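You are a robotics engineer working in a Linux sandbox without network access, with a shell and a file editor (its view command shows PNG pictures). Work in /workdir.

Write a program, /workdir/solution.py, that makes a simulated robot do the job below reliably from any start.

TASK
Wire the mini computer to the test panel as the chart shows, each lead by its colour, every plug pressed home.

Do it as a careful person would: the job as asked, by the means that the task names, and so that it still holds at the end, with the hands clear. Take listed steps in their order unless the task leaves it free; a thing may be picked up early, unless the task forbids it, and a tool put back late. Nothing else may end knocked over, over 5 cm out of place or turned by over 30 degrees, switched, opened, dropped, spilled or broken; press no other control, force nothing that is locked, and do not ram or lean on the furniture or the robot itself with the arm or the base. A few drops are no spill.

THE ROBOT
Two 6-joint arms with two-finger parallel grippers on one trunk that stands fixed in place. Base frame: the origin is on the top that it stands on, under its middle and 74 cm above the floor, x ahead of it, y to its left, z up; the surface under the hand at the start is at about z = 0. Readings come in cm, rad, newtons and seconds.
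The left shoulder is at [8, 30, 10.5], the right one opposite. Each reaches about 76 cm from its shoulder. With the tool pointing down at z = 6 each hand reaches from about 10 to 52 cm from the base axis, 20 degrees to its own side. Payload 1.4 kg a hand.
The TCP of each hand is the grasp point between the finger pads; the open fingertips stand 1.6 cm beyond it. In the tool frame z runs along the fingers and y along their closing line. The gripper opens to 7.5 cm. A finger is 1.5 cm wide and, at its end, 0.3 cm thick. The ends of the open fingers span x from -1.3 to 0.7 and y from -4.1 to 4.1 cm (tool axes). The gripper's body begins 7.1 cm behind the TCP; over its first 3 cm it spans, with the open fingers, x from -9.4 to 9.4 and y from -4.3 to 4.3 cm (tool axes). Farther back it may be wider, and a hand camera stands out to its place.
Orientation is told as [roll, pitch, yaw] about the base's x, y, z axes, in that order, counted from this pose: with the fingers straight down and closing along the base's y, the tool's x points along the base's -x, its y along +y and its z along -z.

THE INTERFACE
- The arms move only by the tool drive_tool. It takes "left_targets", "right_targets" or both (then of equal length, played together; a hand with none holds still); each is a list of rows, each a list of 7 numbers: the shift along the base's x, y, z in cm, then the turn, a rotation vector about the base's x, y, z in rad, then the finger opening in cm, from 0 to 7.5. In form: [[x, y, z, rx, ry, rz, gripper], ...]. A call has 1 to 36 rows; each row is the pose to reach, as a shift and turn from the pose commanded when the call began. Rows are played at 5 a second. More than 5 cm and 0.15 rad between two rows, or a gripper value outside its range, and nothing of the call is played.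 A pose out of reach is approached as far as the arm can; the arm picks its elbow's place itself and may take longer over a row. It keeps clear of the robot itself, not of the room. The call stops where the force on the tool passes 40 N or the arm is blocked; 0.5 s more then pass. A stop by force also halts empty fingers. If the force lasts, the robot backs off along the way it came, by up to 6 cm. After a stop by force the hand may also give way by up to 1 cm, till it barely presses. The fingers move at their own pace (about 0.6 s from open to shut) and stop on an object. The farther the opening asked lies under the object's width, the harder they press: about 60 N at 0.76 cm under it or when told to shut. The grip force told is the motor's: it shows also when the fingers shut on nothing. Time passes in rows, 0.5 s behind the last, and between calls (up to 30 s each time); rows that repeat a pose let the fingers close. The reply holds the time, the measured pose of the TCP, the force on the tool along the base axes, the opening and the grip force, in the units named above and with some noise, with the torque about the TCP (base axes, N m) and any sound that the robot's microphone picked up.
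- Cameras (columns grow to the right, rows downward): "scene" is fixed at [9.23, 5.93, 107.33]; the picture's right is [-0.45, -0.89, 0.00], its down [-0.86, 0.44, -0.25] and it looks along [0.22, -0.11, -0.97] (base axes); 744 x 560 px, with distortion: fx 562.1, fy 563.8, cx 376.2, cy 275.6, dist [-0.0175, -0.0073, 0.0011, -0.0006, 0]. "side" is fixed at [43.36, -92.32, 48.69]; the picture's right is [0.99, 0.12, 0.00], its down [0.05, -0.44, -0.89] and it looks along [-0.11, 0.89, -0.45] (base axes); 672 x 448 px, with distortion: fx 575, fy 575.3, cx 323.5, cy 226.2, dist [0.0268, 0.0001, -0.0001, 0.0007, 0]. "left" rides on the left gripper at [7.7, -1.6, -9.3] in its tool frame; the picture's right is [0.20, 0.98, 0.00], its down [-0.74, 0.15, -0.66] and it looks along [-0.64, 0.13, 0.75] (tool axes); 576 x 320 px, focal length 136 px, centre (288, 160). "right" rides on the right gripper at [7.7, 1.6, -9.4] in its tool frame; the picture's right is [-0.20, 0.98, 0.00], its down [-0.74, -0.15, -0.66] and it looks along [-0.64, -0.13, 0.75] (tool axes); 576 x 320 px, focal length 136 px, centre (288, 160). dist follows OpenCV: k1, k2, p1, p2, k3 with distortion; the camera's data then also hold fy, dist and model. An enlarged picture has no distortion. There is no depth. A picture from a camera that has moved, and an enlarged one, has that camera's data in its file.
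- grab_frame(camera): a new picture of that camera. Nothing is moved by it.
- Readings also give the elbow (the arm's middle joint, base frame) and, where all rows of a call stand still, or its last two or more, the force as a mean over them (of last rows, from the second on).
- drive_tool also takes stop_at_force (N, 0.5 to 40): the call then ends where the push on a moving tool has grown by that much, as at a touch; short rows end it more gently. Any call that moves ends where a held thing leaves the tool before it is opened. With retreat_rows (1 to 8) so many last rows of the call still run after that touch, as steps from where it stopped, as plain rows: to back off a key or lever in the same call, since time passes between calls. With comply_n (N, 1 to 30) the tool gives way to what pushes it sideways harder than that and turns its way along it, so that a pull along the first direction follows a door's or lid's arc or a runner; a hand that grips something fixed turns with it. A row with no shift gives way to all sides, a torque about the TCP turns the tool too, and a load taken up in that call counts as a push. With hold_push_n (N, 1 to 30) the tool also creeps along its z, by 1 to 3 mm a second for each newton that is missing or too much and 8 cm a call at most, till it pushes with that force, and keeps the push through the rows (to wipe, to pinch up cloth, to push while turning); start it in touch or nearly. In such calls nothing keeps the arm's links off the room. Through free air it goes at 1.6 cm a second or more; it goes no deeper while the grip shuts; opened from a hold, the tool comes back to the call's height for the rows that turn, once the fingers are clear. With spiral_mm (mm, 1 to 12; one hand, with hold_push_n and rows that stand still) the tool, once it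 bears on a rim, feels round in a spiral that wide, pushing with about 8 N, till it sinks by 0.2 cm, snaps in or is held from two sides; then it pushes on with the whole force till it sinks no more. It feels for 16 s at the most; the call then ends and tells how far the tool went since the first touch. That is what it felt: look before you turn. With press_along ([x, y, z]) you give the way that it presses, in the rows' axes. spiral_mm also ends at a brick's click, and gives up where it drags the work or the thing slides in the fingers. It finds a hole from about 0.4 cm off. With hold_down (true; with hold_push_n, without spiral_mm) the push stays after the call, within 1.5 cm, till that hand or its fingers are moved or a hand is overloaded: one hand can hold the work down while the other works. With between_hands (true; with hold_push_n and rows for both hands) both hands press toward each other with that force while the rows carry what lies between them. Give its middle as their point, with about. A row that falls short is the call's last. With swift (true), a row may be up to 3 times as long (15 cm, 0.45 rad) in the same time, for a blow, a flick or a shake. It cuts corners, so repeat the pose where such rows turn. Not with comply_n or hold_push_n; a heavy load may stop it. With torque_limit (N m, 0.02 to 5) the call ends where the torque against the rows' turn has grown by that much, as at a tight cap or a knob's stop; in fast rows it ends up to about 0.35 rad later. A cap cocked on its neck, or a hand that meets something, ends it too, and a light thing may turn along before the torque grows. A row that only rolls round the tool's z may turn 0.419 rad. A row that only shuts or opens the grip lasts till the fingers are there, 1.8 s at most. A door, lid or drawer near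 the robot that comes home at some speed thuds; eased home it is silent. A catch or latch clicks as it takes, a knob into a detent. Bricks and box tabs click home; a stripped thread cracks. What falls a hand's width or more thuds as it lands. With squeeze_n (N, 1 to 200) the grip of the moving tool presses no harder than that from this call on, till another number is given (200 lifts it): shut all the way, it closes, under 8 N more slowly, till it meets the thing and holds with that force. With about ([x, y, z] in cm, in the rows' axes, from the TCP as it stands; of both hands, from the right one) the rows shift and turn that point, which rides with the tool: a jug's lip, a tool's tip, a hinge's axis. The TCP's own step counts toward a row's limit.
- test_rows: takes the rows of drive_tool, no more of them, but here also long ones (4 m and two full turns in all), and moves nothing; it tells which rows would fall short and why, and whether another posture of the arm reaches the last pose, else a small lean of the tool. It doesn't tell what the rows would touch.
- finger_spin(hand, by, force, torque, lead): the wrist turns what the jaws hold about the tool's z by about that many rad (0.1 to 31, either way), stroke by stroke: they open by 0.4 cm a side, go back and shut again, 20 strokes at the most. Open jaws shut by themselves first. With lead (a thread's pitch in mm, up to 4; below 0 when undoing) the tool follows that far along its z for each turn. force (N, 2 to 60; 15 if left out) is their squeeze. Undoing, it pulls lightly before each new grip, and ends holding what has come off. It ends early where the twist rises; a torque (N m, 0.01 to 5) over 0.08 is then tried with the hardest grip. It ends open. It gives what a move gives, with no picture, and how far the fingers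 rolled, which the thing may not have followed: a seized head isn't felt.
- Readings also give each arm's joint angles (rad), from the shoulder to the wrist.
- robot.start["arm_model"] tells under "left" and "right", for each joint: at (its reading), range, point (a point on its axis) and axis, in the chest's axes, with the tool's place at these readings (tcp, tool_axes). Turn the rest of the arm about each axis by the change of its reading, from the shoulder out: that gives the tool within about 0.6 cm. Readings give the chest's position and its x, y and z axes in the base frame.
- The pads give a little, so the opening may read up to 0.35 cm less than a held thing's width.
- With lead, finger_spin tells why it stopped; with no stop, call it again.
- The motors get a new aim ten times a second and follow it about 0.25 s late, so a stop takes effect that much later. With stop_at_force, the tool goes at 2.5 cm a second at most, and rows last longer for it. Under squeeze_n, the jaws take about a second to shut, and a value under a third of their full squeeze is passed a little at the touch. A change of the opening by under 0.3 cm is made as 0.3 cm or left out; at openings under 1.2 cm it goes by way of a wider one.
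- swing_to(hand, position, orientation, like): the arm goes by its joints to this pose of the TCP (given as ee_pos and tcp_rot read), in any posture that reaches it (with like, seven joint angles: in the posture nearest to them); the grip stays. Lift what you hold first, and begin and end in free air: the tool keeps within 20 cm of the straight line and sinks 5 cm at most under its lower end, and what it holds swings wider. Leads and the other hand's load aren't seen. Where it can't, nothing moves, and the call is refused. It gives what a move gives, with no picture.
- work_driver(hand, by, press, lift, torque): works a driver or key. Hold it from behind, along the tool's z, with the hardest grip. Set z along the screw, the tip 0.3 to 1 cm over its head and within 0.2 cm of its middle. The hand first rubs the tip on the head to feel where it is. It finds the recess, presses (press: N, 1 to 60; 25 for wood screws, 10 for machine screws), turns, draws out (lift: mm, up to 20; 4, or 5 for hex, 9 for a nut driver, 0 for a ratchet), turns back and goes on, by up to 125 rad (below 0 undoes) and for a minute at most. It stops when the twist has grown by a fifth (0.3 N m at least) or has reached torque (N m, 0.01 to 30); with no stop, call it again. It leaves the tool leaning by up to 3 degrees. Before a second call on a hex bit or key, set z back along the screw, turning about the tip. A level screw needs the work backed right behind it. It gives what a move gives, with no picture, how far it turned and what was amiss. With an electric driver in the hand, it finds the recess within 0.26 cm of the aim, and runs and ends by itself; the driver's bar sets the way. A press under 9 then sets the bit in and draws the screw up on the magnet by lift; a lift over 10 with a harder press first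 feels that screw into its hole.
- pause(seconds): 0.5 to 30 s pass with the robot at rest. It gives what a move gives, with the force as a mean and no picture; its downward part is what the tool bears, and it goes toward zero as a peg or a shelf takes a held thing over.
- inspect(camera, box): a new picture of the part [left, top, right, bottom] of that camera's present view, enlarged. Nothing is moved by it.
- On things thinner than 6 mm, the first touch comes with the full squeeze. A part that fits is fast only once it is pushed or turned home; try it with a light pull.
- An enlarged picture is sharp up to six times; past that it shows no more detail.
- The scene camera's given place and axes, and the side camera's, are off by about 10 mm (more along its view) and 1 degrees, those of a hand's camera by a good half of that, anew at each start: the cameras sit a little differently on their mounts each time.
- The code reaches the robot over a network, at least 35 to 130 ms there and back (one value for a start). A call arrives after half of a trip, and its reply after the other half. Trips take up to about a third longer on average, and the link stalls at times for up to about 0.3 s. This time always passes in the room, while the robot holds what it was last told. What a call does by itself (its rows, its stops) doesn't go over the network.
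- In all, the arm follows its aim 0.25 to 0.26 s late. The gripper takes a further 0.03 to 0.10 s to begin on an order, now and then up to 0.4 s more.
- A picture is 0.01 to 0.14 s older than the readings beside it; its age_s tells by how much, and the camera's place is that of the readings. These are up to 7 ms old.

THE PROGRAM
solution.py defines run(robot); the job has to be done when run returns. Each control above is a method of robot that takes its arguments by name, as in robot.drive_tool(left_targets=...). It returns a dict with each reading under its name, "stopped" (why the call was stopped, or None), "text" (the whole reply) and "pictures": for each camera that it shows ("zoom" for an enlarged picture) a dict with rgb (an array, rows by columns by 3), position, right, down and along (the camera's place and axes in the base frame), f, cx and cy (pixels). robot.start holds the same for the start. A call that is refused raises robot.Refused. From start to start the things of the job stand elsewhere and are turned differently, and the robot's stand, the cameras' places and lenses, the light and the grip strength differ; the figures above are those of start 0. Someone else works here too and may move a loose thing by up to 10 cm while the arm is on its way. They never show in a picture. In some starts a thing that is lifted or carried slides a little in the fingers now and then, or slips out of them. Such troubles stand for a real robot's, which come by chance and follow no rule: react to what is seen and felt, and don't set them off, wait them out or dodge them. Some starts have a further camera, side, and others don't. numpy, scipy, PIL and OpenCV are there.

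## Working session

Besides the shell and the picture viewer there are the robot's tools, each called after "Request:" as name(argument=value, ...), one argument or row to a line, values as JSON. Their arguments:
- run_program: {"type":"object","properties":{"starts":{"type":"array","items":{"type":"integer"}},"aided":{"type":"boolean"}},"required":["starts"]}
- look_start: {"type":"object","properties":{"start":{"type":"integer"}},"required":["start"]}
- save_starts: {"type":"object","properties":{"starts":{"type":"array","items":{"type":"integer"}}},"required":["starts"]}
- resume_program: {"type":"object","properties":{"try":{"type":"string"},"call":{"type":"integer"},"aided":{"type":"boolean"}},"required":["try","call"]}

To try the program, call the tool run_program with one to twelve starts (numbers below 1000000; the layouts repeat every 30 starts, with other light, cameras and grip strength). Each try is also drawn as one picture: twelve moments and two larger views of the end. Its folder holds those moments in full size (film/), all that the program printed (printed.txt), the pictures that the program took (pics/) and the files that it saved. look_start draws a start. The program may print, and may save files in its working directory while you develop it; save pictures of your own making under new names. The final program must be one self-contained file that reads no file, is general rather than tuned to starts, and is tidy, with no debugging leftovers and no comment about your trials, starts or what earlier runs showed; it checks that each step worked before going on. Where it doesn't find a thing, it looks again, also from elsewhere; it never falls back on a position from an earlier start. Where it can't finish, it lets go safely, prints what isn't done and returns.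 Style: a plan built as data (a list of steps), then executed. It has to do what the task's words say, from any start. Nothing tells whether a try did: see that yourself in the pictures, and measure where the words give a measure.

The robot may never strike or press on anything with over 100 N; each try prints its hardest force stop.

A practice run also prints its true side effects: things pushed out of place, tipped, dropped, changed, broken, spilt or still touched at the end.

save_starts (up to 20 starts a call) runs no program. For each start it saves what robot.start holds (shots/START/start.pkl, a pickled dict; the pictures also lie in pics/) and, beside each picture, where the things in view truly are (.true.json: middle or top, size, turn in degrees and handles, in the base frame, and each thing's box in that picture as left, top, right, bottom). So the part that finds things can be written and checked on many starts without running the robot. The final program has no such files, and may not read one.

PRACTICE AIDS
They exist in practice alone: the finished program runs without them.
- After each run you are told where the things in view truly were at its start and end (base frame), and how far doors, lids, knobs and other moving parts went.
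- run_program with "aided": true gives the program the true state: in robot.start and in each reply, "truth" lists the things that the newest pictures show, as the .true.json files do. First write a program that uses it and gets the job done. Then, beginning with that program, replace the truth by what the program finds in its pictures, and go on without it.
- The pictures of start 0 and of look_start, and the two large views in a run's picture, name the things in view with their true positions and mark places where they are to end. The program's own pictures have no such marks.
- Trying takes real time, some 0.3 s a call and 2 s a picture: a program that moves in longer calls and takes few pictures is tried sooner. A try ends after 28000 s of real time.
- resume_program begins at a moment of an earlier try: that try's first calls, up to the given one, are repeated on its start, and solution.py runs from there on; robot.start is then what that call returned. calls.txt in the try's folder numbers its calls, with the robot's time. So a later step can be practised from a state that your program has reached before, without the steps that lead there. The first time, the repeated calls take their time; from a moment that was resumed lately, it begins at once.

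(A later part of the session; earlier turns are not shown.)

```bash
cd /workdir && cat src/d_face.py src/e_arm.py
```

```text
# ---------------------------------------------------------------- the two devices

# Left edge, right edge and advance of a capital, in 1/1409 of its height.
PLAIN = dict(A=(4, 1362, 1366), C=(104, 1381, 1479), D=(168, 1381, 1479), E=(168, 1278, 1366), H=(168, 1312, 1479),
             I=(189, 380, 569), K=(168, 1343, 1366), L=(168, 1071, 1139), N=(168, 1312, 1479), O=(97, 1495, 1593),
             P=(168, 1258, 1366), R=(168, 1384, 1479), S=(93, 1272, 1366), T=(46, 1204, 1251), U=(158, 1321, 1479),
             Y=(45, 1321, 1366))
BOLD = dict(A=(51, 1425, 1479), B=(137, 1386, 1479), D=(137, 1393, 1479), E=(137, 1286, 1366), I=(137, 432, 569),
            L=(137, 1188, 1251), N=(137, 1341, 1479), O=(84, 1507, 1593), P=(137, 1296, 1366), R=(137, 1437, 1479),
            S=(59, 1286, 1366), U=(123, 1353, 1479), V=(14, 1352, 1366), W=(2, 1931, 1933))
KERNING = {'LY': -152, ' A': -76, 'T ': -37, 'P ': -37}
SOCKET_PITCH, FACE_TOP, CELL = 4., 3.3, .02


def typeset(word, bold):
    """Each letter of a centred word with its left and right edge, in letter heights."""
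    x, letters = 0, []
    for i, letter in enumerate(word):
        left, right, advance = (BOLD if bold else PLAIN).get(letter, (0, 0, 569))
        if letter != ' ':
            letters.append((letter, np.array([x + left, x + right]) / 1409))
        x += advance + KERNING.get(word[i:i + 2], 0)
    middle = (letters[0][1][0] + letters[-1][1][1]) / 2
    return [(letter, edges - middle) for letter, edges in letters]


def glyph(letter, bold):
    image = np.zeros((200, 200), np.uint8)
    cv2.putText(image, letter, (30, 150), cv2.FONT_HERSHEY_SIMPLEX, 4, 255, 19 if bold else 12)
    x, y, width, height = cv2.boundingRect(image)
    return cv2.GaussianBlur(np.pad(image[y:y + height, x:x + width] / np.float32(255), 8), (0, 0), 1)


class Face:
    """A device's front with its labelled sockets. Its frame lies amid the sockets, x inwards and z up."""

    def __init__(self, dark, side_of_bench, half_width, bottom, label_rise, sockets):
        self.side_of_bench = side_of_bench
        self.dark, self.half_width, self.bottom, self.sockets = dark, half_width, bottom, sockets
        self.sign = 1 if dark else -1
        self.places = {name: ((len(sockets) - 1) / 2 - i) * SOCKET_PITCH for i, name in enumerate(sockets)}
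        self.corner = np.array([0, half_width + 1, FACE_TOP + .6])
        size = int((2 * half_width + 2) / CELL), int((FACE_TOP + bottom + 1.2) / CELL)
        self.ink, self.letters = np.zeros(size[::-1], np.float32), []
        for name, (tall, right, down, _, _) in sockets.items():
            for letter, edges in typeset(name, dark):
                shape = glyph(letter, dark)
                x0, x1 = (self.corner[1] - self.places[name] + right + edges * tall) / CELL
                y0, y1 = (self.corner[2] - label_rise + down + np.array([-.5, .5]) * tall) / CELL
                sx, sy = (x1 - x0) / (shape.shape[1] - 16), (y1 - y0) / (shape.shape[0] - 16)
                self.ink += cv2.warpAffine(shape, np.array([[sx, 0, x0 - 7.5 * sx], [0, sy, y0 - 7.5 * sy]]), size)
                margin = .3 * tall / CELL
                self.letters.append((int(x0 - margin), int(y0 - .7 * margin), int(x1 + margin), int(y1 + .7 * margin)))

    def socket(self, name):
        return frame([0, self.places[name], 0])

    def point(self, column, row):
        return self.corner - np.array([0, column, row]) * CELL

    def flatten(self, view, pose, shrink, pad):
        """The face as seen squarely, and its hidden pixels."""
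        cell = CELL * shrink
        homography = view.matrix @ np.c_[-pose[:3, 1:3] * cell, apply(pose, self.corner + [0, pad * cell, pad * cell])]
        return view.warp(homography, (self.ink.shape[1] // shrink + 2 * pad, self.ink.shape[0] // shrink + 2 * pad))

    def search(self, view, guess):
        """A rough pose in the camera, from the whole row of labels and sockets, and its score."""
        shrink, pad = 5, 110

        def band(image):
            return cv2.GaussianBlur(image, (0, 0), 1) - cv2.GaussianBlur(image, (0, 0), 4)

        pattern = cv2.GaussianBlur(self.ink * self.sign, (0, 0), 3)
        for name, (*_, width, height) in self.sockets.items():
            x, y = (self.corner[1] - self.places[name]) / CELL, self.corner[2] / CELL
            across, up, down = (width / 2 - .1) / CELL, (height / 2 - .1) / CELL, height / 4 / CELL
            pattern[int(y - up):int(y + down), int(x - across):int(x + across)] = -.15 if self.dark else -1
        pattern = band(cv2.GaussianBlur(pattern, (0, 0), 3)[::shrink, ::shrink])[9:-16, 14:-14]
        sight = unit(guess[:3, :3].T @ guess[:3, 3]) * [1, 0, 1]

        def score(x):
            pose = guess @ twist(np.r_[sight * x[0], x[2], 0, x[1]])
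            grey = np.log(self.flatten(view, pose, shrink, pad)[0].mean(2) + 40)
            scores = cv2.matchTemplate(np.clip(band(grey), -.3, .3), pattern, cv2.TM_CCOEFF_NORMED)
            _, value, _, (i, j) = cv2.minMaxLoc(scores)
            return value, pose @ frame(np.array([0, pad + 14 - i, pad + 9 - j]) * CELL * shrink)

        best = max((np.array([far, yaw, roll]) for far in np.arange(-7, 7.1, 1.) for yaw in (-.2, -.1, 0, .1, .2)
                    for roll in (-.06, 0, .06)), key=lambda x: score(x)[0])
        for size in (1, 1, .5, .5, .25):
            for step in np.diag([.5, .05, .03]) * size:
                best = max((best, best - step, best + step), key=lambda x: score(x)[0])
        return score(best)

    def read_letters(self, view, pose, reach):
        """The middles of the letters that are found, on the face and in the picture."""
        pad = int(reach / CELL) + 1
        image, hidden = self.flatten(view, pose, 1, pad)
        grey = cv2.GaussianBlur(image.mean(2), (0, 0), 1.5) * self.sign
        ink = cv2.GaussianBlur(self.ink, (0, 0), 2.3)
        points, seen = [], []
        for x0, y0, x1, y1 in self.letters:
            if hidden[y0 + pad:y1 + pad, x0 + pad:x1 + pad].max() > .5:
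                continue
            scores = cv2.matchTemplate(grey[y0:y1 + 2 * pad, x0:x1 + 2 * pad], ink[y0:y1, x0:x1], cv2.TM_CCOEFF_NORMED)
            _, value, _, (i, j) = cv2.minMaxLoc(scores)
            if value > .68 and min(i, j) > 0 and max(i, j) < 2 * pad:
                column, row = (x0 + x1) / 2, (y0 + y1) / 2
                points.append(self.point(column, row))
                seen.append(self.point(column + i - pad + peak(*scores[j, i - 1:i + 2]),
                                       row + j - pad + peak(*scores[j - 1:j + 2, i])))
        return np.reshape(points, (-1, 3)), view.project(apply(pose, np.reshape(seen, (-1, 3))))

    def read_edges(self, view, pose, reach):
        """Points on the sockets' frames and the case's lower edge: on the face, in the picture, and their normals."""
        bright, unred = (0, .5, .5), (-1, 0, 0)
        rim, foot = (bright, unred) if self.dark else (unred, bright)
        marks = [((.1, y, -self.bottom), (0, 0, -1), foot) for y in np.arange(2 - self.half_width, self.half_width - 1.9, .6)]
        for name, (*_, width, height) in self.sockets.items():
            for along in (-.3, 0, .3):
                for side in (-1, 1):
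                    marks.append(((0, self.places[name] + side * width / 2, along * height), (0, side, 0), rim))
                    if side > 0 or not self.dark:
                        marks.append(((0, self.places[name] + along * width, side * height / 2), (0, 0, side), rim))
        points, normals, tints = (np.array(column, float) for column in zip(*marks))
        along, steps, i = np.cross(normals, [1, 0, 0]), np.arange(-reach - .04, reach + .041, .01), np.arange(len(points))
        grid = view.project(apply(pose, points[:, None, None] + steps[:, None, None] * normals[:, None, None]
                                  + np.linspace(-.1, .1, 7)[:, None] * along[:, None, None]))
        colour = sample(view.rgb, grid.reshape(len(points), -1, 2)).reshape(len(points), -1, 7, 3).mean(2)
        profile = (colour * tints[:, None]).sum(2)
        slope = profile[:, :-4] - profile[:, 4:]
        j = slope[:, 2:-2].argmax(1) + 2
        found = (j > 2) & (j < slope.shape[1] - 3) & (slope[i, j] > 3) & view.clear(grid[:, len(steps) // 2, 3])
        edge = points + (steps[j + 2] + .01 * peak(slope[i, j - 1], slope[i, j], slope[i, j + 1]))[:, None] * normals
        seen = view.project(apply(pose, edge))
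        way = unit(view.project(apply(pose, edge + .1 * along)) - seen)
        return points[found], seen[found], (way[:, ::-1] * [1, -1])[found]

    def fit(self, view, guess):
        """The face's pose in the camera and the number of letters that agree with it."""
        pose, count = guess, 0
        for reach in (.35, .15, .1):
            letters, seen = self.read_letters(view, pose, reach)
            if len(letters) < 4:
                return guess, 0
            points, edges, normals = (column[:0 if reach > .2 else None] for column in self.read_edges(view, pose, .8 * reach))
            scale = view.focal / np.mean(apply(pose, letters)[:, 2])

            def residual(x):
                moved = guess @ twist(x)
                return np.r_[(view.project(apply(moved, letters)) - seen).ravel() / .012,
                             ((view.project(apply(moved, points)) - edges) * normals).sum(1) / .02] / scale

            x, misfit, _ = solve(residual, [1.5, 1.5, 1.5, .1, .03, .1])
            pose = guess @ twist(x)
            count = (np.abs(misfit[:seen.size]).reshape(-1, 2).max(1) < 3.5).sum()
        NOTE('face %d/%d' % (count, len(letters)), view, np.r_[seen, edges, view.project(apply(pose, [[0, y, 0] for y in self.places.values()]))])  #dev
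        return pose, count

    def refit(self, view, guess):
        """As fit, from a guess that may be out by a centimetre."""
        shrink, pad = 3, 25
        pattern = cv2.GaussianBlur(self.ink * self.sign, (0, 0), 3)[::shrink, ::shrink]
        pattern = pattern - cv2.GaussianBlur(pattern, (0, 0), 5)
        sight = unit(guess[:3, :3].T @ (guess[:3, 3] + guess[:3, 1] * inverse(guess)[1, 3]))
        best = (-np.inf, guess)
        for far in np.arange(-1.5, 1.6, .5):
            pose = guess @ frame(sight * far)
            image, hidden = self.flatten(view, pose, shrink, pad)
            grey = cv2.GaussianBlur(np.log(image.mean(2) + 40), (0, 0), .8)
            shown = cv2.dilate(hidden, np.ones((9, 9), np.uint8)) < .5
            grey = np.clip(grey - cv2.GaussianBlur(grey, (0, 0), 5), -.3, .3) * shown
            _, value, _, (i, j) = cv2.minMaxLoc(cv2.matchTemplate(grey, pattern[:-1, :-1], cv2.TM_CCORR))
            if value > best[0]:
                best = value, pose @ frame(np.array([0, pad - i, pad - j]) * CELL * shrink)
        return self.fit(view, best[1])


# For each socket: its label's height, offset to the right and downwards, and its frame's width and height.
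COMPUTER = Face(True, 16, 10.6, 2.16, 1.879, {
    'POWER': (.587, .004, -.003, 1.028, 1.), 'VIDEO': (.715, -.026, -.005, 1.887, .9),
    'USB A': (.723, .006, .001, 1.689, .9), 'USB B': (.71, -.002, -.001, 1.689, .9),
    'LAN': (.906, -.011, .009, 1.647, 1.26)})
PANEL = Face(False, -29, 12.6, 2.13, 1.92, {
    'SUPPLY': (.572, -.015, .015, .99, 1.), 'SCREEN': (.531, -.028, .005, 1.856, .905),
    'KEYS': (.838, .024, -.003, 1.66, .91), 'DISK': (.882, .002, -.008, 1.66, .91),
    'TEST NET': (.461, -.008, -.003, 1.61, 1.26), 'SHOP NET': (.433, -.012, -.005, 1.61, 1.26)})


# ---------------------------------------------------------------- the arms

JOINTS = [0, 1, 3, 4, 5, 6]
STIFFNESS = np.array([80, 80, 80, 10.5, 10.5, 10.5])       # N m / rad
FRICTION = np.array([9, 20, -20, 16, 14, 13]) * 1e-3      # how far a joint may stick; the signs set the dither's shape
WRIST_ROOM = 15.                                          # nearer to the shoulder's axis, the wrist meets the arm
SHAKE = np.linspace(3, 1.2, 10) * (-1) ** np.arange(10)


class Setback(Exception):
    """A step that didn't work out."""


class Chain:
    """An arm's kinematics."""

    def __init__(self, start, name):
        model, chest = start['arm_model'][name], np.array(start['chest position'])
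        self.home = np.array(model['at'])[JOINTS]
        self.low, self.high = np.array(model['range'])[JOINTS].T
        self.points = np.array(model['point'])[JOINTS] + chest
        self.axes = unit(np.array(model['axis'])[JOINTS])
        self.crosses = [np.cross(np.eye(3), axis) for axis in self.axes]
        self.tool = frame(model['tcp'] + chest, squared_up(model['tool_axes']))

    def forward(self, joints):
        """The tool's pose and its Jacobian."""
        link, points, axes = np.eye(4), [], []
        for point, axis, cross, angle in zip(self.points, self.axes, self.crosses, joints - self.home):
            points.append(apply(link, point))
            axes.append(link[:3, :3] @ axis)
            spin = np.eye(3) + np.sin(angle) * cross + (1 - np.cos(angle)) * cross @ cross
            link = link @ frame(point - spin @ point, spin)
        pose = link @ self.tool
        return pose, np.vstack([np.cross(axes, pose[:3, 3] - points).T, np.transpose(axes)])

    def backward(self, goal, joints, slack=0.):
        """The joint angles nearest to the goal, within their ranges widened by slack, and what is missed."""
        weights = np.array([1, 1, 1, 20, 20, 20.])
        for _ in range(25):
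            pose, jacobian = self.forward(joints)
            error = difference(goal, pose) * weights
            jacobian = jacobian * weights[:, None]
            step = np.linalg.solve(jacobian.T @ jacobian + .05 * np.eye(6), jacobian.T @ error)
            before = joints
            joints = np.clip(joints + step * .4 / max(.4, np.abs(step).max()), self.low - slack, self.high + slack)
            if np.abs(joints - before).max() < 1e-4:
                break
        return joints, np.linalg.norm(error)

    def posture(self, goal):
        """The joint angles for this pose with the elbow up, and what is missed."""
        wrist = apply(goal, [0, 0, -16.5]) - self.points[0]
        return self.backward(goal, np.array([np.arctan2(wrist[1], wrist[0]) * self.axes[0, 2], .44, 1.33, 1.2, 1.56, 0]))

    def reaches(self, goal, margin):
        if np.linalg.norm((apply(goal, [0, 0, -12]) - self.points[0])[:2]) < WRIST_ROOM + 15 * margin:
            return False
        joints, missed = self.posture(goal)
        return missed < .05 and np.minimum(joints - self.low, self.high - joints).min() > margin

    def rows(self, start, waypoints, step=4.8):
        """Joint angles that lead from start through the waypoints, in steps that are short enough for a row."""
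        path = [start]
        for end in np.clip(waypoints, self.low + .01, self.high - .01):
            for count in itertools.count(1):
                piece = np.linspace(path[-1], end, count + 1)
                poses = [self.forward(joints)[0] for joints in piece]
                moves = np.reshape([difference(b, a) for a, b in zip(poses, poses[1:])], (-1, 2, 3))
                if (np.linalg.norm(moves, axis=2) < [step, .04 + .0225 * step]).all():
                    break
            path += list(piece[1:])
        return path[1:]


class Arm:
    """One arm with its gripper and camera."""

    def __init__(self, robot, name):
        self.robot, self.name, self.side = robot, name, 1 if name == 'left' else -1
        self.chain = Chain(robot.start, name)
        self.take(robot.start)
        self.aim = self.pose            # the pose last commanded
        self.adrift = False             # a call ended early, so the aim is known only roughly
        self.trim = np.zeros(6)         # what the joints sag by
        self.opening, self.mat, self.heard, self.trouble = 7.5, None, '', None
        picture = robot.start['pictures'][name]
        self.in_camera = self.as_read = inverse(camera_pose(picture)) @ self.pose
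        self.focal, self.size = picture['f'], np.array(np.shape(picture['rgb'])[1::-1])

    def take(self, reply):
        self.reply = reply
        self.pose = frame(reply[self.name + '_ee_pos'], tool_axes(*reply[self.name + '_tcp_rot']))
        self.joints = self.chain.backward(self.pose, np.array(reply[self.name + '_joint angles'])[JOINTS], .2)[0]
        self.gap = reply[self.name + '_finger_gap']

    def aimed_joints(self):
        return self.chain.backward(self.aim, self.joints, 1.)[0]

    def targets(self, path):
        rows = [[*map(float, difference(self.chain.forward(joints)[0], self.aim)), float(self.opening)] for joints in path]
        return {self.name + '_targets': rows}

    def play(self, waypoints, step=4.8):
        """Goes through a list of joint angles, a row or more to each; tells whether it got to the end."""
        path = self.chain.rows(self.aimed_joints(), waypoints, step)
        for first in range(0, len(path), 36):
            piece = path[first:first + 36]
            self.take(self.robot.drive_tool(**self.targets(piece)))
            self.aim = self.chain.forward(piece[-1])[0]
            self.heard += str(self.reply.get('heard') or '')
            self.trouble = self.reply['stopped'] or ('out of reach' in self.reply['text'] and 'the pose is out of reach')
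            LOG('  play', self.name, len(piece), 't', self.reply['t'], 'at', self.pose[:3, 3], 'err', difference(self.pose, self.aim) * [1, 1, 1, 57, 57, 57], 'F', self.reply[self.name + '_force'], 'gap', self.gap, self.reply.get('heard') or '', 'wall', CLOCK())  #dev
            if self.trouble:
                LOG('STOP', self.trouble if self.reply['stopped'] else self.reply['text'][:200].replace('\n', ' | '))  #dev
                self.aim, self.adrift = self.pose, 'now the measured one' not in self.trouble
                if 'something outside' in self.trouble:
                    raise Setback(self.trouble)
                return False
        return True

    def go(self, *goals, step=3.5):
        """Goes through the poses, to within a centimetre or so."""
        whole = self.play([self.chain.posture(goal)[0] for goal in goals + goals[-1:]], step)
        if not whole and (self.reply['stopped'] or self.distance(goals[-1]) > 1.5):
            raise Setback(self.trouble)
        if self.adrift and self.aim[2, 3] > 6.5:
            self.take(self.robot.swing_to(hand=self.name, position=self.aim[:3, 3].tolist(),
                                          orientation=tool_angles(self.aim[:3, :3]).tolist(),
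                                          like=np.insert(self.aimed_joints(), 2, 0).tolist()))
            LOG('RESYNC', self.reply['t'], difference(self.pose, self.aim), self.reply['stopped'])  #dev
            self.adrift = bool(self.reply['stopped'])
        self.expect(self.aim)

    def distance(self, goal):
        return np.linalg.norm(difference(goal, self.pose)[:3])

    def expect(self, goal):
        if self.distance(goal) > 2.4:
            raise Setback('something holds the hand up')

    def ease(self, goal, learn=.7):
        """Goes to a pose close by, shakes the joints out of their friction there and learns how far the arm sags."""
        end = self.chain.posture(goal)[0] + self.trim
        if self.play(self.chain.rows(self.aimed_joints(), [end], 1.)[:-1] + [end + FRICTION * size for size in SHAKE] + [end]):
            self.expect(goal)
            self.trim = np.clip(self.trim + learn * (end - self.trim - self.joints), -.04, .04)
        elif self.gap < .1 or (not self.reply['stopped'] and self.distance(goal) > 1.2):
            raise Setback(self.trouble)

    def press(self, force, point, rows, shake=0.):
        """Builds up a force on a line through this point without moving the tool, then lets it off."""
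        start, jacobian = self.joints + self.trim, self.chain.forward(self.joints)[1]
        bend = jacobian.T @ np.r_[force, np.cross(point - self.pose[:3, 3], force)] / 100 / STIFFNESS
        ramp = [start + bend * min(1, (k + 1) / (rows - 3)) + FRICTION * shake * (-1) ** k for k in range(rows)]
        self.play([start, *ramp, start])
        self.play([self.joints + self.trim])

    def grip(self, opening):
        self.opening = opening
        self.play([self.aimed_joints()] * 4)

    def admits(self, *goals):
        """Whether the arm goes through these poses, and can shake at the last, without meeting the robot itself."""
        path = [self.chain.posture(goal)[0] for goal in goals]
        path = self.chain.rows(self.aimed_joints(), path)[::-4][:30][::-1] + [path[-1] + FRICTION * size for size in (3.5, -3.5)]
        path = np.clip(path, self.chain.low + .01, self.chain.high - .01)
        text = self.robot.test_rows(**self.targets(path))['text']
        if 'fall short' in text: LOG('  test', text[:140].replace('\n', ' | '))  #dev
        return 'fall short' not in text

    def look(self, target, zoom, hidden=None):
        """A picture round this point of the base frame; what the gripper, or the given parts, cover is marked."""
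        point, half = apply(self.in_camera @ inverse(self.pose), target), self.size / 2 / zoom
        middle = np.clip(self.focal * point[:2] / max(point[2], .1) + self.size / 2, half, self.size - half)
        reply = self.robot.inspect(camera=self.name, box=[int(round(edge)) for edge in (*(middle - half), *(middle + half))])
        picture = reply['pictures']['zoom']
        self.pose = camera_pose(picture) @ self.as_read
        view = View(picture['rgb'], picture['f'], [picture['cx'] - .5, picture['cy'] - .5],
                    self.pose @ inverse(self.in_camera), self.mat)
        view.hide([apply(self.in_camera, points) for points in (finger_parts(self.gap) + [PALM] if hidden is None else hidden)], 3)
        KEEP(self, view)  #dev
        return view
```

```bash
cd /workdir && cat src/f_hand.py
```

```text
# ---------------------------------------------------------------- one hand's skills

LEAN = .46              # the fingers lean forward by this much, so that they clear the case when the plug is home
GRIP_SLACK = 1.3        # the fingers open at least this much wider than what they are to take
SOCKET_HEIGHT = 4.55
WALL, PARTS = 33, -18   # how far it is from the computer's middle to the wall, and from the panel's to the spare parts
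# Where a held plug is measured, with the mat behind it: its tip's depth in the socket, and how far it points down.
STANDS = [(-10.5, .36), (-9.5, .44), (-8.5, .5), (-7.5, .56)]
# Where the hand looks for plugs: x, the shift outwards, z, pitch and the turn outwards.
LOOKOUTS = [(33, 0, 13, 0, 0), (20, -1, 12, .15, .3), (19, -14, 12, .15, .4), (27, -10, 13, .1, 0), (28, 5, 13, .1, 0),
            (36, 6, 13, 0, 0), (36, -7, 13, 0, 0), (30, -20, 13, 0, 0)]
# The way that a cord takes from its socket: backwards, and towards the middle of the bench.
CORD_RUN = np.array([[-3, 0], [-5, 0], [-7, 0], [-9, .2], [-11, .7], [-13.5, 2], [-15.5, 4], [-17, 7], [-17.5, 10], [-17.5, 13]])
LEAD_SPAN = 57          # a plug may be taken this far from the socket that holds the lead's other end
# Where the tip is aimed, to the left and above the socket's middle, at one try after another.
AIMS = [(0, 0), (0, 0), (0, .2), (0, -.2), (0, 0), (0, .2), (.2, 0), (-.2, 0)]


def raised(pose, height):
    return frame([0, 0, height]) @ pose


def above(tool, height):
    """The pose drawn back upwards, in the plane between the fingers."""
    across = tool[:3, 1]
    return frame(height * unit(np.array([0, 0, 1]) - across * across[2])) @ tool


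def pinch(width, lean=LEAN, skew=0., roll=0.):
    """The tool's pose over a spot on the mat, where it holds something of this width that lies along x."""
    tool = frame([-.26, 0, .6 * abs(np.sin(lean))], tool_axes(0, -lean, 0)) @ frame([0, 0, -FINGER[0][0]])
    return level([0, 0, abs(np.sin(roll)) * width / 2], skew) @ frame(axes=turn([roll, 0, 0])) @ tool


def opening_for(width, grasp):
    return width + GRIP_SLACK + abs(grasp[0, 1])


def gripper_points(opening):
    """Points on the outside of the fingers, their rail and the camera, in tool axes."""
    sections = np.array([[[x, side * (opening / 2 + outer), z] for x in np.linspace(front, back, 3) for side in (-1, 1)]
                         for z, front, back, _, outer in FINGER])
    fingers = np.linspace(sections[:-1], sections[1:], 4).reshape(-1, 3)
    body = [[x, y, z] for x, z, half in ((1, -7, 4.4), (-9.4, -6.5, 4.4), (9.4, -8, 3.5)) for y in (-half, 0, half)]
    return np.r_[fingers, body]


class Hand(Arm):
    """An arm, the device on its side and what it knows of the plugs there."""

    def __init__(self, robot, name, face, sockets):
        super().__init__(robot, name)
        self.face, self.sockets = face, sockets
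        self.other = None           # the other hand
        self.square = 0.            # the way that the device faces
        self.device = None          # the face's pose, set level and square
        self.face_pose = None       # the face's pose as the readings last had it
        self.seated = set()         # the colours that are plugged in
        self.proud = {}             # by colour: how far a plug that is in its socket sticks out
        self.rolls = {colour: itertools.cycle((self.side, -self.side)) for colour in sockets}
        self.attempts = collections.Counter()
        self.laid = []              # the colours in the order in which their leads were laid down
        self.lying = {}             # by colour: a loose plug's pose and the overhead picture that showed it
        self.maps = []              # the overhead pictures of the last survey
        self.fresh = False          # that survey covered the mat, and nothing was touched since
        self.misses = []            # colour and place of each grasp that failed
        self.aims = {colour: itertools.cycle(AIMS) for colour in sockets}
        self.load = None            # the plug whose lead is in the fingers, and the tool's pose over it as it lay
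        self.held = None            # the pose, in tool axes, of a plug that is held for plugging in

    def undone(self):
        return [colour for colour in self.sockets if colour not in self.seated or colour in self.proud]

    # -- moving about

    def clears(self, tool, opening, seated=None):
        """Whether the hand at this pose stays off the device, the plugs in it and what stands beside it."""
        points = gripper_points(opening)
        x, y, z = apply(inverse(self.device) @ tool, points).T
        hits = (x > -.4) & (np.abs(y) < self.face.half_width + 1.3) & (z < FACE_TOP + .6)
        if self.side > 0:
            wrist = apply(tool, [-4.6, 0, -16.6])
            motor = wrist + 11 * unit((wrist - self.chain.points[0]) * [1, 1, 0]) + [0, 2.3, 0]
            hits |= np.maximum(y, apply(inverse(self.device), motor)[1]) > WALL
        else:
            hits |= (y < PARTS) & (points[:, 2] < -5) & (z + SOCKET_HEIGHT < np.clip(x + 24, 0, 7))
        for colour in self.seated if seated is None else seated:
            hits |= (x > -5.7) & (np.abs(y - self.face.places[self.sockets[colour]]) < 2) & (z < 1.2)
        return not hits.any()

    def suits(self, tool, opening, margin):
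        return self.clears(tool, opening) and self.chain.reaches(tool, margin) and self.chain.reaches(above(tool, 5), 0)

    def rise(self):
        if self.aim[2, 3] < 9:
            self.go(above(self.aim, 10.5 - self.aim[2, 3]))

    def withdraw(self, height=6):
        """Takes what is held up off the mat and back from the device."""
        lifted = above(self.aim, height) if self.aim[2, 3] < 3.5 else self.aim
        self.go(lifted, frame([min(0, self.device[0, 3] - 7.5 - lifted[0, 3]), 0, 0]) @ lifted, step=2.5)

    def park(self):
        self.rise()
        self.go(frame([26, self.side * 32, 13], tool_axes(0, 0, 0)))

    # -- looking

    def calibrate(self):
        """Measures the mat's colour and where the fingers are in the hand's camera."""
        for yaw in (1.3, 1., 1.5):
            self.go(frame([30, self.side * 30, 13], tool_axes(0, 0, 0)),
                    frame([24, self.side * 22, 11], tool_axes(0, .29, -self.side * yaw)))
            shots = []
            for opening, zoom in ((7.5, 2.7), (2., 6.)):
                self.grip(opening)
                view = self.look(apply(self.pose, [0, 0, -.3]), zoom, [])
                self.mat = view.mat = self.mat if shots else mat_colour(view)
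                shots.append((view, self.gap))
            in_camera, share = fit_fingers(shots, self.as_read)
            LOG('fingers', share, self.mat)  #dev
            if share > .5:
                self.in_camera = in_camera
                return
        raise Setback('the fingers are not to be made out')

    def find_device(self):
        """Finds the row of sockets by its labels; gives the view that showed it."""
        self.rise()
        self.opening = 7.5
        for x, shift in ((33, 0), (30, -8), (30, 6), (26, 0)):
            y = self.face.side_of_bench + self.side * shift
            self.go(frame([x, y, 18], tool_axes(0, -.45, 0)))
            guess = frame([x + 8, y, SOCKET_HEIGHT])
            view = self.look(guess[:3, 3], 2.)
            pose, count = self.face.fit(view, self.face.search(view, inverse(view.pose) @ guess)[1])
            if count > .7 * len(self.face.letters):
                self.face_pose = view.pose @ pose
                upright = turn([0, 0, self.square]) @ self.face_pose[:3, :3].T
                place = self.pose[:3, 3] + upright @ (self.face_pose - self.pose)[:3, 3]
                self.device = level([*place[:2], SOCKET_HEIGHT], self.square)
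                LOG('face', count, untwist(self.face_pose), untwist(self.device))  #dev
                return view
        raise Setback('the sockets are not to be seen')

    def square_up(self):
        """The two devices stand in one line, which tells the way that they face better than an arm's readings do."""
        x, y = self.side * (self.device - self.other.device)[:2, 3]
        self.square = np.arctan2(-x, y)
        self.device = level(self.device[:3, 3], self.square)

    def check_plugs(self, play):
        """Looks whether the plugs that went in are still there, straight and home to within so much play."""
        view = self.find_device()
        self.proud = {}
        for colour in sorted(self.seated):
            home = inverse(view.pose) @ self.face_pose @ self.face.socket(self.sockets[colour])
            pose, share = max((PLUGS[colour].fit(view, home @ frame([x, 0, 0]), [.3, .1, .03, .01, .01, .06], (4, 3, 2))
                               for x in (0, -.35, -.7)), key=lambda fit: fit[1])
            PLUGS[colour].note(view, pose, share)  #dev
            depth, *_, yaw = untwist(inverse(home) @ pose)
            LOG('check', colour, share, depth, 57 * yaw)  #dev
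            if share < .3:
                self.seated.remove(colour)
            elif max(-depth / play, abs(yaw) / .07) > 1 + 12 * play * (1 - share):
                self.proud[colour] = -depth

    def off_cord(self, colour, points, length=None):
        """How far points on the mat are from the way that this colour's cord takes once it is plugged in."""
        points = apply(inverse(self.device @ self.face.socket(self.sockets[colour])), points)[..., None, :2]
        return np.linalg.norm(CORD_RUN[:length] * [1, -self.side] - points, axis=-1).min(-1)

    def missed(self, colour, place):
        return sum(other == colour and np.linalg.norm((spot - place)[:2]) < 2 for other, spot in self.misses)

    def survey(self, wanted, least):
        """Looks for the loose plugs from one lookout after another, at least so many, till the wanted ones are found."""
        self.rise()
        self.opening, self.maps = 7.5, []
        self.lying = {colour: found for colour, found in self.lying.items() if colour not in wanted}
        sure = {colour: .36 if colour in wanted else .55 for colour in self.sockets if colour not in self.seated}
        middle = (self.device[1, 3] + self.side * 36) / 2
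        for x, shift, z, pitch, yaw in LOOKOUTS:
            self.go(frame([min(x, self.device[0, 3] - 4.5), middle + self.side * shift, z],
                          tool_axes(0, pitch, self.side * yaw)))
            view = self.look(apply(self.pose, [4, 0, 1.6]), 1.6)
            top = view.overhead([6, middle - 28], [50, middle + 28], .5, .1)
            self.maps.append(top)
            marks = []  #dev
            for colour in sure:
                for score, pose in PLUGS[colour].search(view, top):
                    ahead, across, _ = apply(inverse(self.device) @ pose, MIDDLE)
                    score *= .85 ** self.missed(colour, apply(pose, MIDDLE))
                    if score > sure[colour]:
                        score *= np.interp(len(PLUGS[colour].trace(top, pose)), [2, 4, 16], [.8, .9, 1])
                    if score > sure[colour] and (ahead < .8 or abs(across) > self.face.half_width):
                        sure[colour], self.lying[colour] = score, (pose, top)
                        marks += list(PLUGS[colour].outline(view, inverse(view.pose) @ pose, 2)[2])  #dev
            NOTE('survey', view, marks)  #dev
            if len(self.maps) >= least and all(sure[colour] > .55 for colour in wanted):
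                break
        self.fresh = len(self.maps) > 1
        LOG('survey', len(self.maps), *['%s %.2f (%.1f %.1f) %d' % (c, sure[c], *apply(self.lying[c][0], MIDDLE)[:2], np.degrees(heading(self.lying[c][0]))) for c in sure if c in self.lying])  #dev

    def locate(self, plug, anew=False):
        """A loose plug's pose and the overhead picture that showed it."""
        if plug.colour not in self.lying or (anew and not self.fresh):
            self.survey([plug.colour], 2 if anew else 1)
        if plug.colour not in self.lying:
            raise Setback('the plug is not to be seen')
        return self.lying[plug.colour]

    def sight(self, plug, spot, by_cord, zoom, reach):
        """Finds the spot under a plug or its cord again, from close by."""
        view = self.look(spot[:3, 3], zoom)
        if by_cord:
            sure, spot = plug.refind_cord(view, spot, reach)
        else:
            sure, pose = plug.either_way(lambda shape: shape.refind(view, spot, reach))
            spot = pose @ plug.underside
        LOG('cord' if by_cord else 'lying', sure, spot[:3, 3], Rotation.from_matrix(spot[:3, :3]).as_euler('xyz', True))  #dev
        if sure < .34:
            raise Setback('the lead is not where it was')
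        return spot

    # -- taking hold and letting go

    def choose(self, spot, width, grasps, margin=.1):
        """The first of these grasps at a spot that the hand can take, or None."""
        for grasp in grasps:
            tool = spot @ grasp
            if self.suits(tool, opening_for(width, grasp), margin) and self.admits(above(tool, 9), raised(tool, -.3)):
                return grasp
        return None

    def hover(self, tool):
        for _ in range(3):
            if self.distance(above(tool, 1.9)) < .6 and abs((inverse(tool) @ self.pose)[1, 3]) < .25:
                return
            self.ease(above(tool, 1.9))

    def set_down(self, plug, spot, by_cord, grasp):
        """Takes a last look from close above and sets the open fingers on the mat; gives the true spot."""
        for _ in range(3):
            self.ease(above(spot @ grasp, 1.9))
            spot = self.sight(plug, spot, by_cord, 5., 1.4)
            self.hover(spot @ grasp)
            self.ease(raised(spot @ grasp, -.25), learn=0)
            high = (self.pose - spot @ grasp)[2, 3]
            if high > .3: LOG('HIGH', high)  #dev
            if plug.glossy and not by_cord and .3 < high < .75:
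                spot = raised(spot, high)
            elif high < .75:
                return spot
        raise Setback('the fingers do not get down beside the lead')

    def seize(self, plug, spot, by_cord, grasp, others):
        """Closes the fingers on a plug or its cord, by this grasp or a similar one of the others.

        Gives the true spot, or None if the plug lay on its side and was rolled over instead.
        """
        width = CORD if by_cord else plug.width
        lay, top = self.lying.pop(plug.colour)
        beside = top.read(plug.room(top), apply(spot, [[0, side * (width / 2 + 1.3), 0] for side in (-1, 1)])).min()
        self.misses.append((plug.colour, spot[:3, 3]))
        self.fresh, self.opening = False, opening_for(width, grasp)
        self.go(above(spot @ grasp, 9), above(spot @ grasp, 4.5))
        spot = self.sight(plug, spot, by_cord, 3., 4.)
        grasp = self.choose(spot, width, [other for other in others if np.linalg.norm(difference(other, grasp)[3:]) < .65], .07)
        if grasp is None:
            raise Setback('the lead is out of reach there')
        self.opening = opening_for(width, grasp)
        if beside > .9 and abs(grasp[2, 1]) < .1 and self.clears(spot @ grasp, self.opening + 1):
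            self.opening += 1
        LOG('grasp', tool_angles(grasp[:3, :3]), beside, self.opening - width)  #dev
        spot = self.set_down(plug, spot, by_cord, grasp)
        self.grip(0.)
        if by_cord and self.gap < .16:
            self.let_go(width)
            self.ease(raised(spot @ grasp, -.7), learn=0)
            self.grip(0.)
        LOG('grip', self.gap - width, (inverse(spot @ grasp) @ self.pose)[:3, 3])  #dev
        least = .09 if by_cord else plug.height - .2
        if not least < self.gap < width + .14 + width * abs(grasp[2, 1]) / 2:
            self.let_go(width)
            raise Setback('the fingers did not close on the lead alone')
        if not by_cord:
            lay = spot @ inverse(plug.underside)
        self.misses = [miss for miss in self.misses if miss[0] != plug.colour]
        if not by_cord and plug.on_side and self.gap < (plug.width + plug.height) / 2 - .08:
            self.tip_over(spot, plug.width, next(self.rolls[plug.colour]))
            return None
        self.load = plug, inverse(level([*lay[:2, 3], plug.height / 2], heading(lay))) @ self.pose
        return spot

    def tip_over(self, spot, height, way):
        """Lets go of a plug that lies on its side, bears on its top with the shut fingers and rolls it over."""
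        LOG('TIPPED', way)  #dev
        ahead, across = level([0, 0, 0], heading(spot))[:3, :2].T
        tool = frame(.7 * ahead) @ self.pose
        if not self.clears(frame(4 * way * across) @ raised(tool, height), 0.):
            way = -way
        self.let_go()
        self.go(above(tool, height + 1.5))
        self.grip(0.)
        self.ease(raised(tool, height + .7))
        stroke = [frame(way * run * across) @ raised(tool, height - .45) for run in (0, 0, 0, 4.5, 4.5)]
        self.play([self.chain.posture(pose)[0] + self.trim for pose in stroke], step=.5)
        self.rise()

    def let_go(self, width=0.):
        self.load = None
        self.grip(min(max(self.gap, width) + GRIP_SLACK, 7.5))

    def bed_costs(self, beds, coming):
        """How crowded each of these poses of the held plug is, how near to the cords or behind them, and how far to go."""
        plug, hold = self.load
        points = np.array([apply(bed, np.arange(-4.5, .6, 1.)[:, None] * [1, 0, 0]) for bed in beds])
        room = np.min([top.read(plug.room(top), points) for top in self.maps], (0, 2))
        moves = np.array([difference(bed @ hold, self.pose) for bed in beds])
        costs = (.08 * np.linalg.norm(moves[:, :2], axis=1) + .15 * np.abs(moves[:, 5]) * np.linalg.norm(hold[:2, 3])
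                 + 3 * np.clip(2.2 - room, 0, None) - np.minimum(room, 3.5))
        for colour in self.seated.union(coming):
            costs += 2 * np.clip(3.5 - self.off_cord(colour, points, 6).min(1), 0, None)
        for colour in self.seated:
            costs += self.side * (apply(inverse(self.device), points[:, 0])[:, 1] - self.face.places[self.sockets[colour]]) < 0
        if plug.colour in self.other.seated:
            anchor = (self.other.device @ self.other.face.socket(self.other.sockets[plug.colour]))[:3, 3]
            return costs + 5 * np.clip(np.linalg.norm(points[:, 0] - anchor, axis=1) - LEAD_SPAN, 0, None)
        return costs + .3 * np.clip(self.side * moves[:, 1], 0, None)

    def choose_bed(self, coming):
        """Where the tool has to go for its plug to lie free and in easy reach."""
        plug, hold = self.load
        beds = [level([self.device[0, 3] - back, self.side * y, plug.height / 2], self.side * yaw)
                for back in np.arange(6.5, 19, 1.5) for y in np.arange(12, 45, 2.) for yaw in (.35, .6, .85, 1.1, 1.35, 1.6)]
        slack = frame([0, -self.side * max(0, np.linalg.norm(hold[:2, 3]) - 7) / 2, 0])
        costs = self.bed_costs(beds, coming)
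        for i in np.argsort(costs):
            tool = slack @ beds[i] @ hold
            if (self.suits(frame([.7, 0, 0]) @ beds[i] @ plug.underside @ pinch(plug.width), plug.width + 3, .25)
                    and self.suits(tool, 3., .07) and self.admits(raised(tool, 6), tool)):
                LOG('bed', apply(beds[i], MIDDLE), np.degrees(heading(beds[i])), costs[i])  #dev
                return tool
        LOG('bed none')  #dev
        return frame([self.device[0, 3] - 10, self.aim[1, 3], hold[2, 3] + plug.height / 2], self.aim[:3, :3])

    def lay_down(self, coming=()):
        """Lays the plug that hangs in the fingers on a free part of the mat, clear of the cords of the coming colours."""
        plug, hold = self.load
        height = min(5 + .4 * np.linalg.norm(hold[:2, 3]), 10)
        self.withdraw(height)
        tool = self.choose_bed(coming)
        self.go(raised(tool, height), raised(tool, .6), step=2.5)
        LOG('laid', self.gap)  #dev
        self.laid.append(plug.colour)
        self.let_go()

    def recover(self):
        """After a setback: lays down what is held, or else lets go of it, and lifts the hand clear."""
        self.trim = np.zeros(6)
        if self.load and self.gap > .05:
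            with contextlib.suppress(Setback, self.robot.Refused):
                self.lay_down()
        with contextlib.suppress(Setback, self.robot.Refused):
            if self.opening == 0:
                self.let_go()
            self.rise()

    # -- making a plug easy to take

    def shift(self, plug, coming=()):
        """Lifts a plug by its body or else by its cord, however the hand gets at it, and lays it where it is easy to take."""
        pose, top = self.locate(plug, anew=True)
        spots = [pose @ plug.underside] + plug.trace(top, pose)[1:]
        NOTE('trace', top, top.project(apply(inverse(top.pose), np.array([s[:3, 3] for s in spots]))))  #dev
        room = top.read(plug.room(top), np.array([spot[:3, 3] for spot in spots]))
        options = []
        for i, spot in enumerate(spots):
            width = CORD if i else plug.width
            cost = (i > 0) + .25 * i + 7 * max(0, width / 2 + 1.3 - room[i]) + 5 * self.missed(plug.colour, spot[:3, 3])
            ways = sorted((1.5 * abs(lean) + 4 * abs(skew) + (40 if i else 6) * abs(roll), lean, skew + flip, roll)
                          for flip in (0, np.pi) for lean in (0, .23, -.23, .46, -.46) for skew in (0, .3, -.3)
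                          for roll in (0, .18, -.18, .32, -.32))
            grasps = [pinch(width, *way[1:]) for way in ways]
            options += [(cost + way[0], i, width, grasp, grasps) for way, grasp in zip(ways, grasps)]
        for _, i, width, grasp, others in sorted(options, key=lambda option: option[0]):
            if self.choose(spots[i], width, [grasp]) is not None:
                LOG('SHIFT', plug.colour, i, room[i])  #dev
                if self.seize(plug, spots[i], i > 0, grasp, others) is not None:
                    self.lay_down(coming)
                return
        self.misses.append((plug.colour, spots[0][:3, 3]))
        del self.lying[plug.colour]
        raise Setback('the lead is out of reach')

    def pick(self, plug):
        """Takes a plug by the grasp that it is plugged in with, if it lies so that the hand can; tells whether it did."""
        spot = self.locate(plug)[0] @ plug.underside
        grasps = [pinch(plug.width, LEAN, skew) for skew in (0, .15, -.15, .3, -.3, .45, -.45)]
        self.rise()
        grasp = None if self.missed(plug.colour, spot[:3, 3]) else self.choose(spot, plug.width, grasps)
        spot = None if grasp is None else self.seize(plug, spot, False, grasp, grasps)
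        if spot is None:
            return False
        if self.gap > plug.width + .03:
            raise Setback('the plug is held by its corners')
        ahead = unit(self.pose[:3, :3].T @ spot[:3, 0] * [1, 0, 1])
        place = (inverse(self.pose) @ spot)[:3, 3] * [1, 0, 1]
        self.held = frame(place, np.c_[ahead, [0, 1, 0], np.cross(ahead, [0, 1, 0])]) @ inverse(plug.underside)
        return True

    # -- plugging in

    def measure_held(self, plug):
        """Measures how the plug sits between the fingers; it may have slid."""
        fingers = finger_parts(self.gap)
        near = fingers[3:] if inverse(self.in_camera)[1, 3] < 0 else fingers[:3]
        view = self.look(apply(self.pose @ self.held, MIDDLE), 6., fingers if plug.glossy else near)
        slides = [(0, 0, 0)] + [(x, z, pitch) for x in (0, -.5, .5) for z in (0, -.4, .3) for pitch in (0, -.25, .25)][1:]
        best, agreed = self.in_camera @ self.held, .25
        for x, z, pitch in slides:
            guess = self.in_camera @ self.held @ frame(MIDDLE) @ twist([x, 0, z, 0, pitch, 0]) @ frame(-MIDDLE)
            pose, share = plug.fit(view, guess, [.1, .01, .04, .01, .015, .01], (12, 8, 5, 3, 2, 2))
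            if share - .1 * any((x, z, pitch)) > agreed:
                best, agreed = pose, share - .1 * any((x, z, pitch))
            if agreed > .5:
                break
        plug.note(view, best, agreed)  #dev
        LOG('held', agreed, untwist(inverse(self.held) @ inverse(self.in_camera) @ best) * [1, 1, 1, 57, 57, 57])  #dev
        self.held = inverse(self.in_camera) @ best
        return agreed

    def held_well(self):
        """Whether the plug is held near enough to level and with the fingers behind its front."""
        tool = inverse(self.held)
        LOG('corner', tool_angles(tool[:3, :3])[1] + LEAN, apply(tool, [FINGER[1][1], 0, FINGER[1][0]])[0])  #dev
        return -.25 < tool_angles(tool[:3, :3])[1] + LEAN < .33 and apply(tool, [FINGER[1][1], 0, FINGER[1][0]])[0] < .2

    def sight_socket(self, plug):
        view = self.look(apply(self.mouth(plug), [0, 0, .8]), 2.6)
        view.hide([apply(self.in_camera @ self.held, points) for points in plug.parts], 2)
        guess = inverse(view.pose) @ self.face_pose
        pose, count = self.face.refit(view, guess)
        if count < 5:
            pose, count = self.face.fit(view, self.face.search(view, guess)[1])
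        if count < 5:
            raise Setback('the labels are not to be seen')
        self.face_pose = view.pose @ pose
        LOG('sight', count)  #dev

    def mouth(self, plug):
        return self.face_pose @ self.face.socket(self.sockets[plug.colour])

    def tip(self, plug):
        """Where the held plug's tip is in the socket's frame."""
        tip = untwist(inverse(self.mouth(plug)) @ self.pose @ self.held @ frame([plug.tip_length, 0, 0]))
        LOG('tip', tip * [1, 1, 1, 57, 57, 57])  #dev
        return tip[:3]

    def at_socket(self, plug, depth, aim=(0, 0), dip=0.):
        """The tool's pose that puts the tip so deep into the socket, off its middle by aim and pointing down by dip."""
        return self.mouth(plug) @ twist([depth - plug.tip_length, *aim, 0, dip, 0]) @ inverse(self.held)

    def line_up(self, plug, aim, feel):
        """Sets the tip into the socket's mouth; tells whether it stands there straight.

        The camera tells directions better than distances, so the tip is taken to be where it meets the face.
        """
        self.go(self.at_socket(plug, -2.5))
        self.sight_socket(plug)
        for leeway in (.17, .2, .25, .3):
            self.ease(self.at_socket(plug, -.8, aim))
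            self.sight_socket(plug)
            for _ in range(3):
                if np.abs(self.tip(plug)[1:] - aim).max() < .12:
                    break
                self.ease(self.at_socket(plug, -.8, aim))
            self.ease(self.at_socket(plug, .45 if feel else .1, aim), learn=0)
            depth, *aside = self.tip(plug)
            if depth < -.2 or (feel and depth > .22):
                sight = apply(self.held, [plug.tip_length, 0, 0]) - inverse(self.in_camera)[:3, 3]
                self.held = frame(-depth * sight / (sight @ self.held[:3, 0])) @ self.held
                LOG('felt', depth)  #dev
            elif min(np.abs(np.subtract(aside, aim)).max(), np.abs(aside).max()) < leeway:
                return True
            feel = False
        return False

    def press_home(self, plug):
        """Pushes till the plug snaps in; tells whether it is home."""
        mouth, self.heard = self.mouth(plug), ''
        for newtons, rows, shake in ((6, 8, 1), (28, 12, 0), (34, 12, .5)):
            self.press(newtons * mouth[:3, 0], mouth[:3, 3], rows, shake)
            depth = self.tip(plug)[0]
            if 'snap' in self.heard and newtons > 6:
                return True
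            if newtons > 6 and depth < .25:
                return False
        agreed = self.measure_held(plug)
        self.sight_socket(plug)
        depth, *aside = self.tip(plug)
        return agreed > .55 and depth > plug.tip_length - .15 and np.abs(aside).max() < .3

    def leave_socket(self):
        self.let_go()
        self.go(frame([-1, 0, 3]) @ self.aim, frame([-2, 0, 6]) @ self.aim)

    def insert(self, plug):
        for again, aim in enumerate(itertools.islice(self.aims[plug.colour], 4)):
            self.withdraw()
            stands = [self.at_socket(plug, depth, (0, 1.8), dip) for depth, dip in STANDS]
            self.go(next((stand for stand in stands if self.chain.reaches(stand, .02)), stands[-1]))
            self.measure_held(plug)
            if not self.held_well():
                raise Setback('the plug sits askew in the fingers')
            if self.line_up(plug, aim, again or plug.glossy) and self.press_home(plug):
                self.seated.add(plug.colour)
                LOG('DONE', plug.colour, self.heard)  #dev
                return self.leave_socket()
        raise Setback('the plug does not go in')

    def reseat(self, plug):
        """Takes hold of a plug that sticks out of its socket and presses it home."""
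        self.rise()
        self.held, self.opening = inverse(plug.underside @ pinch(plug.width)), plug.width + GRIP_SLACK
        depth = plug.tip_length - self.proud[plug.colour]
        self.go(above(self.at_socket(plug, depth), 7), above(self.at_socket(plug, depth), 5))
        for height, learn in ((2.5, .7), (2.5, .7), (0, 0)):
            self.sight_socket(plug)
            self.ease(above(self.at_socket(plug, depth), height), learn)
        self.grip(0.)
        home = abs(self.gap - plug.width) < .3 and self.press_home(plug)
        LOG('RESEAT', plug.colour, home, self.heard)  #dev
        self.leave_socket()
        if not home:
            raise Setback('the plug did not snap in')
```

```bash
cd /workdir && cat src/g_job.py
```

```text
# ---------------------------------------------------------------- the job

# The wiring chart: for each lead, its socket on the computer and on the panel.
CHART = {'black': ('POWER', 'SUPPLY'), 'green': ('VIDEO', 'SCREEN'), 'red': ('USB A', 'DISK'),
         'white': ('USB B', 'KEYS'), 'yellow': ('LAN', 'TEST NET')}

# A plug that seems to stick out by more than PLAY is not home; from DOUBT on, it is pressed once more all the same.
PLAY, DOUBT = .21, .1

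# A step of the plan. Its action may give further steps, which are taken next; without a vital one the job ends.
Step = collections.namedtuple('Step', 'hand words action arguments tries vital', defaults=[(), 2, False])


def shuts_in(hand, first, later):
    """Whether the later plug lies where the hand can't take it once the first is plugged in."""
    plug = PLUGS[later]
    spot = hand.lying[later][0] @ plug.underside
    return (hand.off_cord(first, spot[:3, 3], 5) < 2.7
            or not hand.clears(frame([.5, 0, 0]) @ spot @ pinch(plug.width), 3., [first]))


def wiring_order(hand, colours):
    """The colours in the order in which the plugs and cords are least in each other's way."""
    costs = {}
    for first, later in itertools.permutations(colours, 2):
        places = [hand.side * hand.face.places[hand.sockets[colour]] for colour in (first, later)]
        cost = .2 * (places[0] > places[1]) + .7 * hand.attempts[first]
        cost += next((colour == later for colour in reversed(hand.laid) if colour in (first, later)), False)
        if later in hand.lying:
            cost += np.clip(2 - hand.off_cord(first, apply(hand.lying[later][0], MIDDLE)) / 2.5, 0, 1)
            cost += 3 * shuts_in(hand, first, later)
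        if first in hand.lying:
            pose, top = hand.lying[first]
            beside = np.array([[x, y, 0] for x in (-2.8, -1.5) for y in np.arange(-1.6, 1.7, .2)])
            cost += 1.5 * (top.read(PLUGS[later].likeness(top), apply(pose, beside)).max() > .7)
            cost += 3 * PLUGS[later].lies_over(PLUGS[first], top, pose)
        else:
            cost += 2
        costs[first, later] = cost
    return min(itertools.permutations(colours), key=lambda order: sum(costs[pair] for pair in itertools.combinations(order, 2)))


def connect(hand, plug):
    """Takes a plug, after laying it flat and within reach if need be, and presses it home."""
    hand.attempts[plug.colour] += 1
    for _ in range(8):
        if plug.colour in hand.seated:
            return
        if hand.pick(plug):
            return hand.insert(plug)
        if hand.fresh:
            hand.shift(plug)
        else:
            hand.locate(plug, anew=True)
    raise Setback('the plug does not come within reach')


def plan_wiring(hand, rounds):
    """Looks at the loose plugs and plans the next move."""
    loose = [colour for colour in hand.sockets if colour not in hand.seated]
    if not rounds or not loose:
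        return []
    hand.survey(loose, 2)
    first, *rest = wiring_order(hand, loose)
    LOG('order', first, *rest)  #dev
    step = Step(hand, f'plug the {first} lead into {hand.sockets[first]}', connect, [PLUGS[first]])
    for colour in rest:
        if colour in hand.lying and hand.laid.count(colour) + sum(miss[0] == colour for miss in hand.misses) < 3 and shuts_in(hand, first, colour):
            step = Step(hand, f'make room at the {colour} plug', Hand.shift, [PLUGS[colour], [first]], tries=1)
    return [step, Step(hand, 'look at the loose plugs', plan_wiring, [rounds - 1])]


def plan_repairs(hand, rounds, play=PLAY):
    """Checks the plugs, and plans to press home those that stick out and to put back those that came out."""
    hand.check_plugs(play)
    if not rounds or not hand.undone():
        return []
    return [*(Step(hand, f'press the {colour} plug home', Hand.reseat, [PLUGS[colour]], tries=1) for colour in hand.proud),
            Step(hand, 'look at the loose plugs', plan_wiring, [3]),
            Step(hand, 'check the plugs again', plan_repairs, [rounds - 1])]


def plan_job(left, right):
    plan = []
    for hand in (left, right):
        plan += [Step(hand, 'measure the fingers', Hand.calibrate, vital=True),
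                 Step(hand, 'find the sockets', Hand.find_device, vital=True),
                 Step(hand, 'stand clear', Hand.park, vital=True)]
    for hand in (left, right):
        plan += [Step(hand, 'find the way that the device faces', Hand.square_up),
                 Step(hand, 'look at the loose plugs', plan_wiring, [13]),
                 Step(hand, 'check the plugs', plan_repairs, [3, PLAY if hand is left else DOUBT]),
                 Step(hand, 'stand clear', Hand.park, vital=True)]
    return plan + [Step(left, 'check the plugs once more', plan_repairs, [3, DOUBT]), Step(left, 'stand clear', Hand.park)]


def execute(robot, plan):
    plan = list(plan)
    while plan:
        step = plan.pop(0)
        for _ in range(step.tries):
            try:
                LOG('STEP', step.hand.name, step.words, step.hand.reply['t'], 'wall', CLOCK())  #dev
                further = step.action(step.hand, *step.arguments)
                plan[:0] = further if isinstance(further, list) else []
                break
            except (Setback, robot.Refused) as setback:
                print(f'The {step.hand.name} hand was to {step.words}, but: {setback}')
                LOG('SETBACK', setback)  #dev
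                step.hand.recover()
        else:
            if step.vital:
                return


def run(robot):
    begin()  #dev
    hands = [Hand(robot, name, face, {colour: sockets[end] for colour, sockets in CHART.items()})
             for end, (name, face) in enumerate([('left', COMPUTER), ('right', PANEL)])]
    hands[0].other, hands[1].other = hands[::-1]
    execute(robot, plan_job(*hands))
    undone = [f'the {colour} lead is not home in {hand.sockets[colour]}' for hand in hands for colour in hand.undone()]
    print('Not done: ' + '; '.join(undone) if undone else 'All ten plugs are home.')
```

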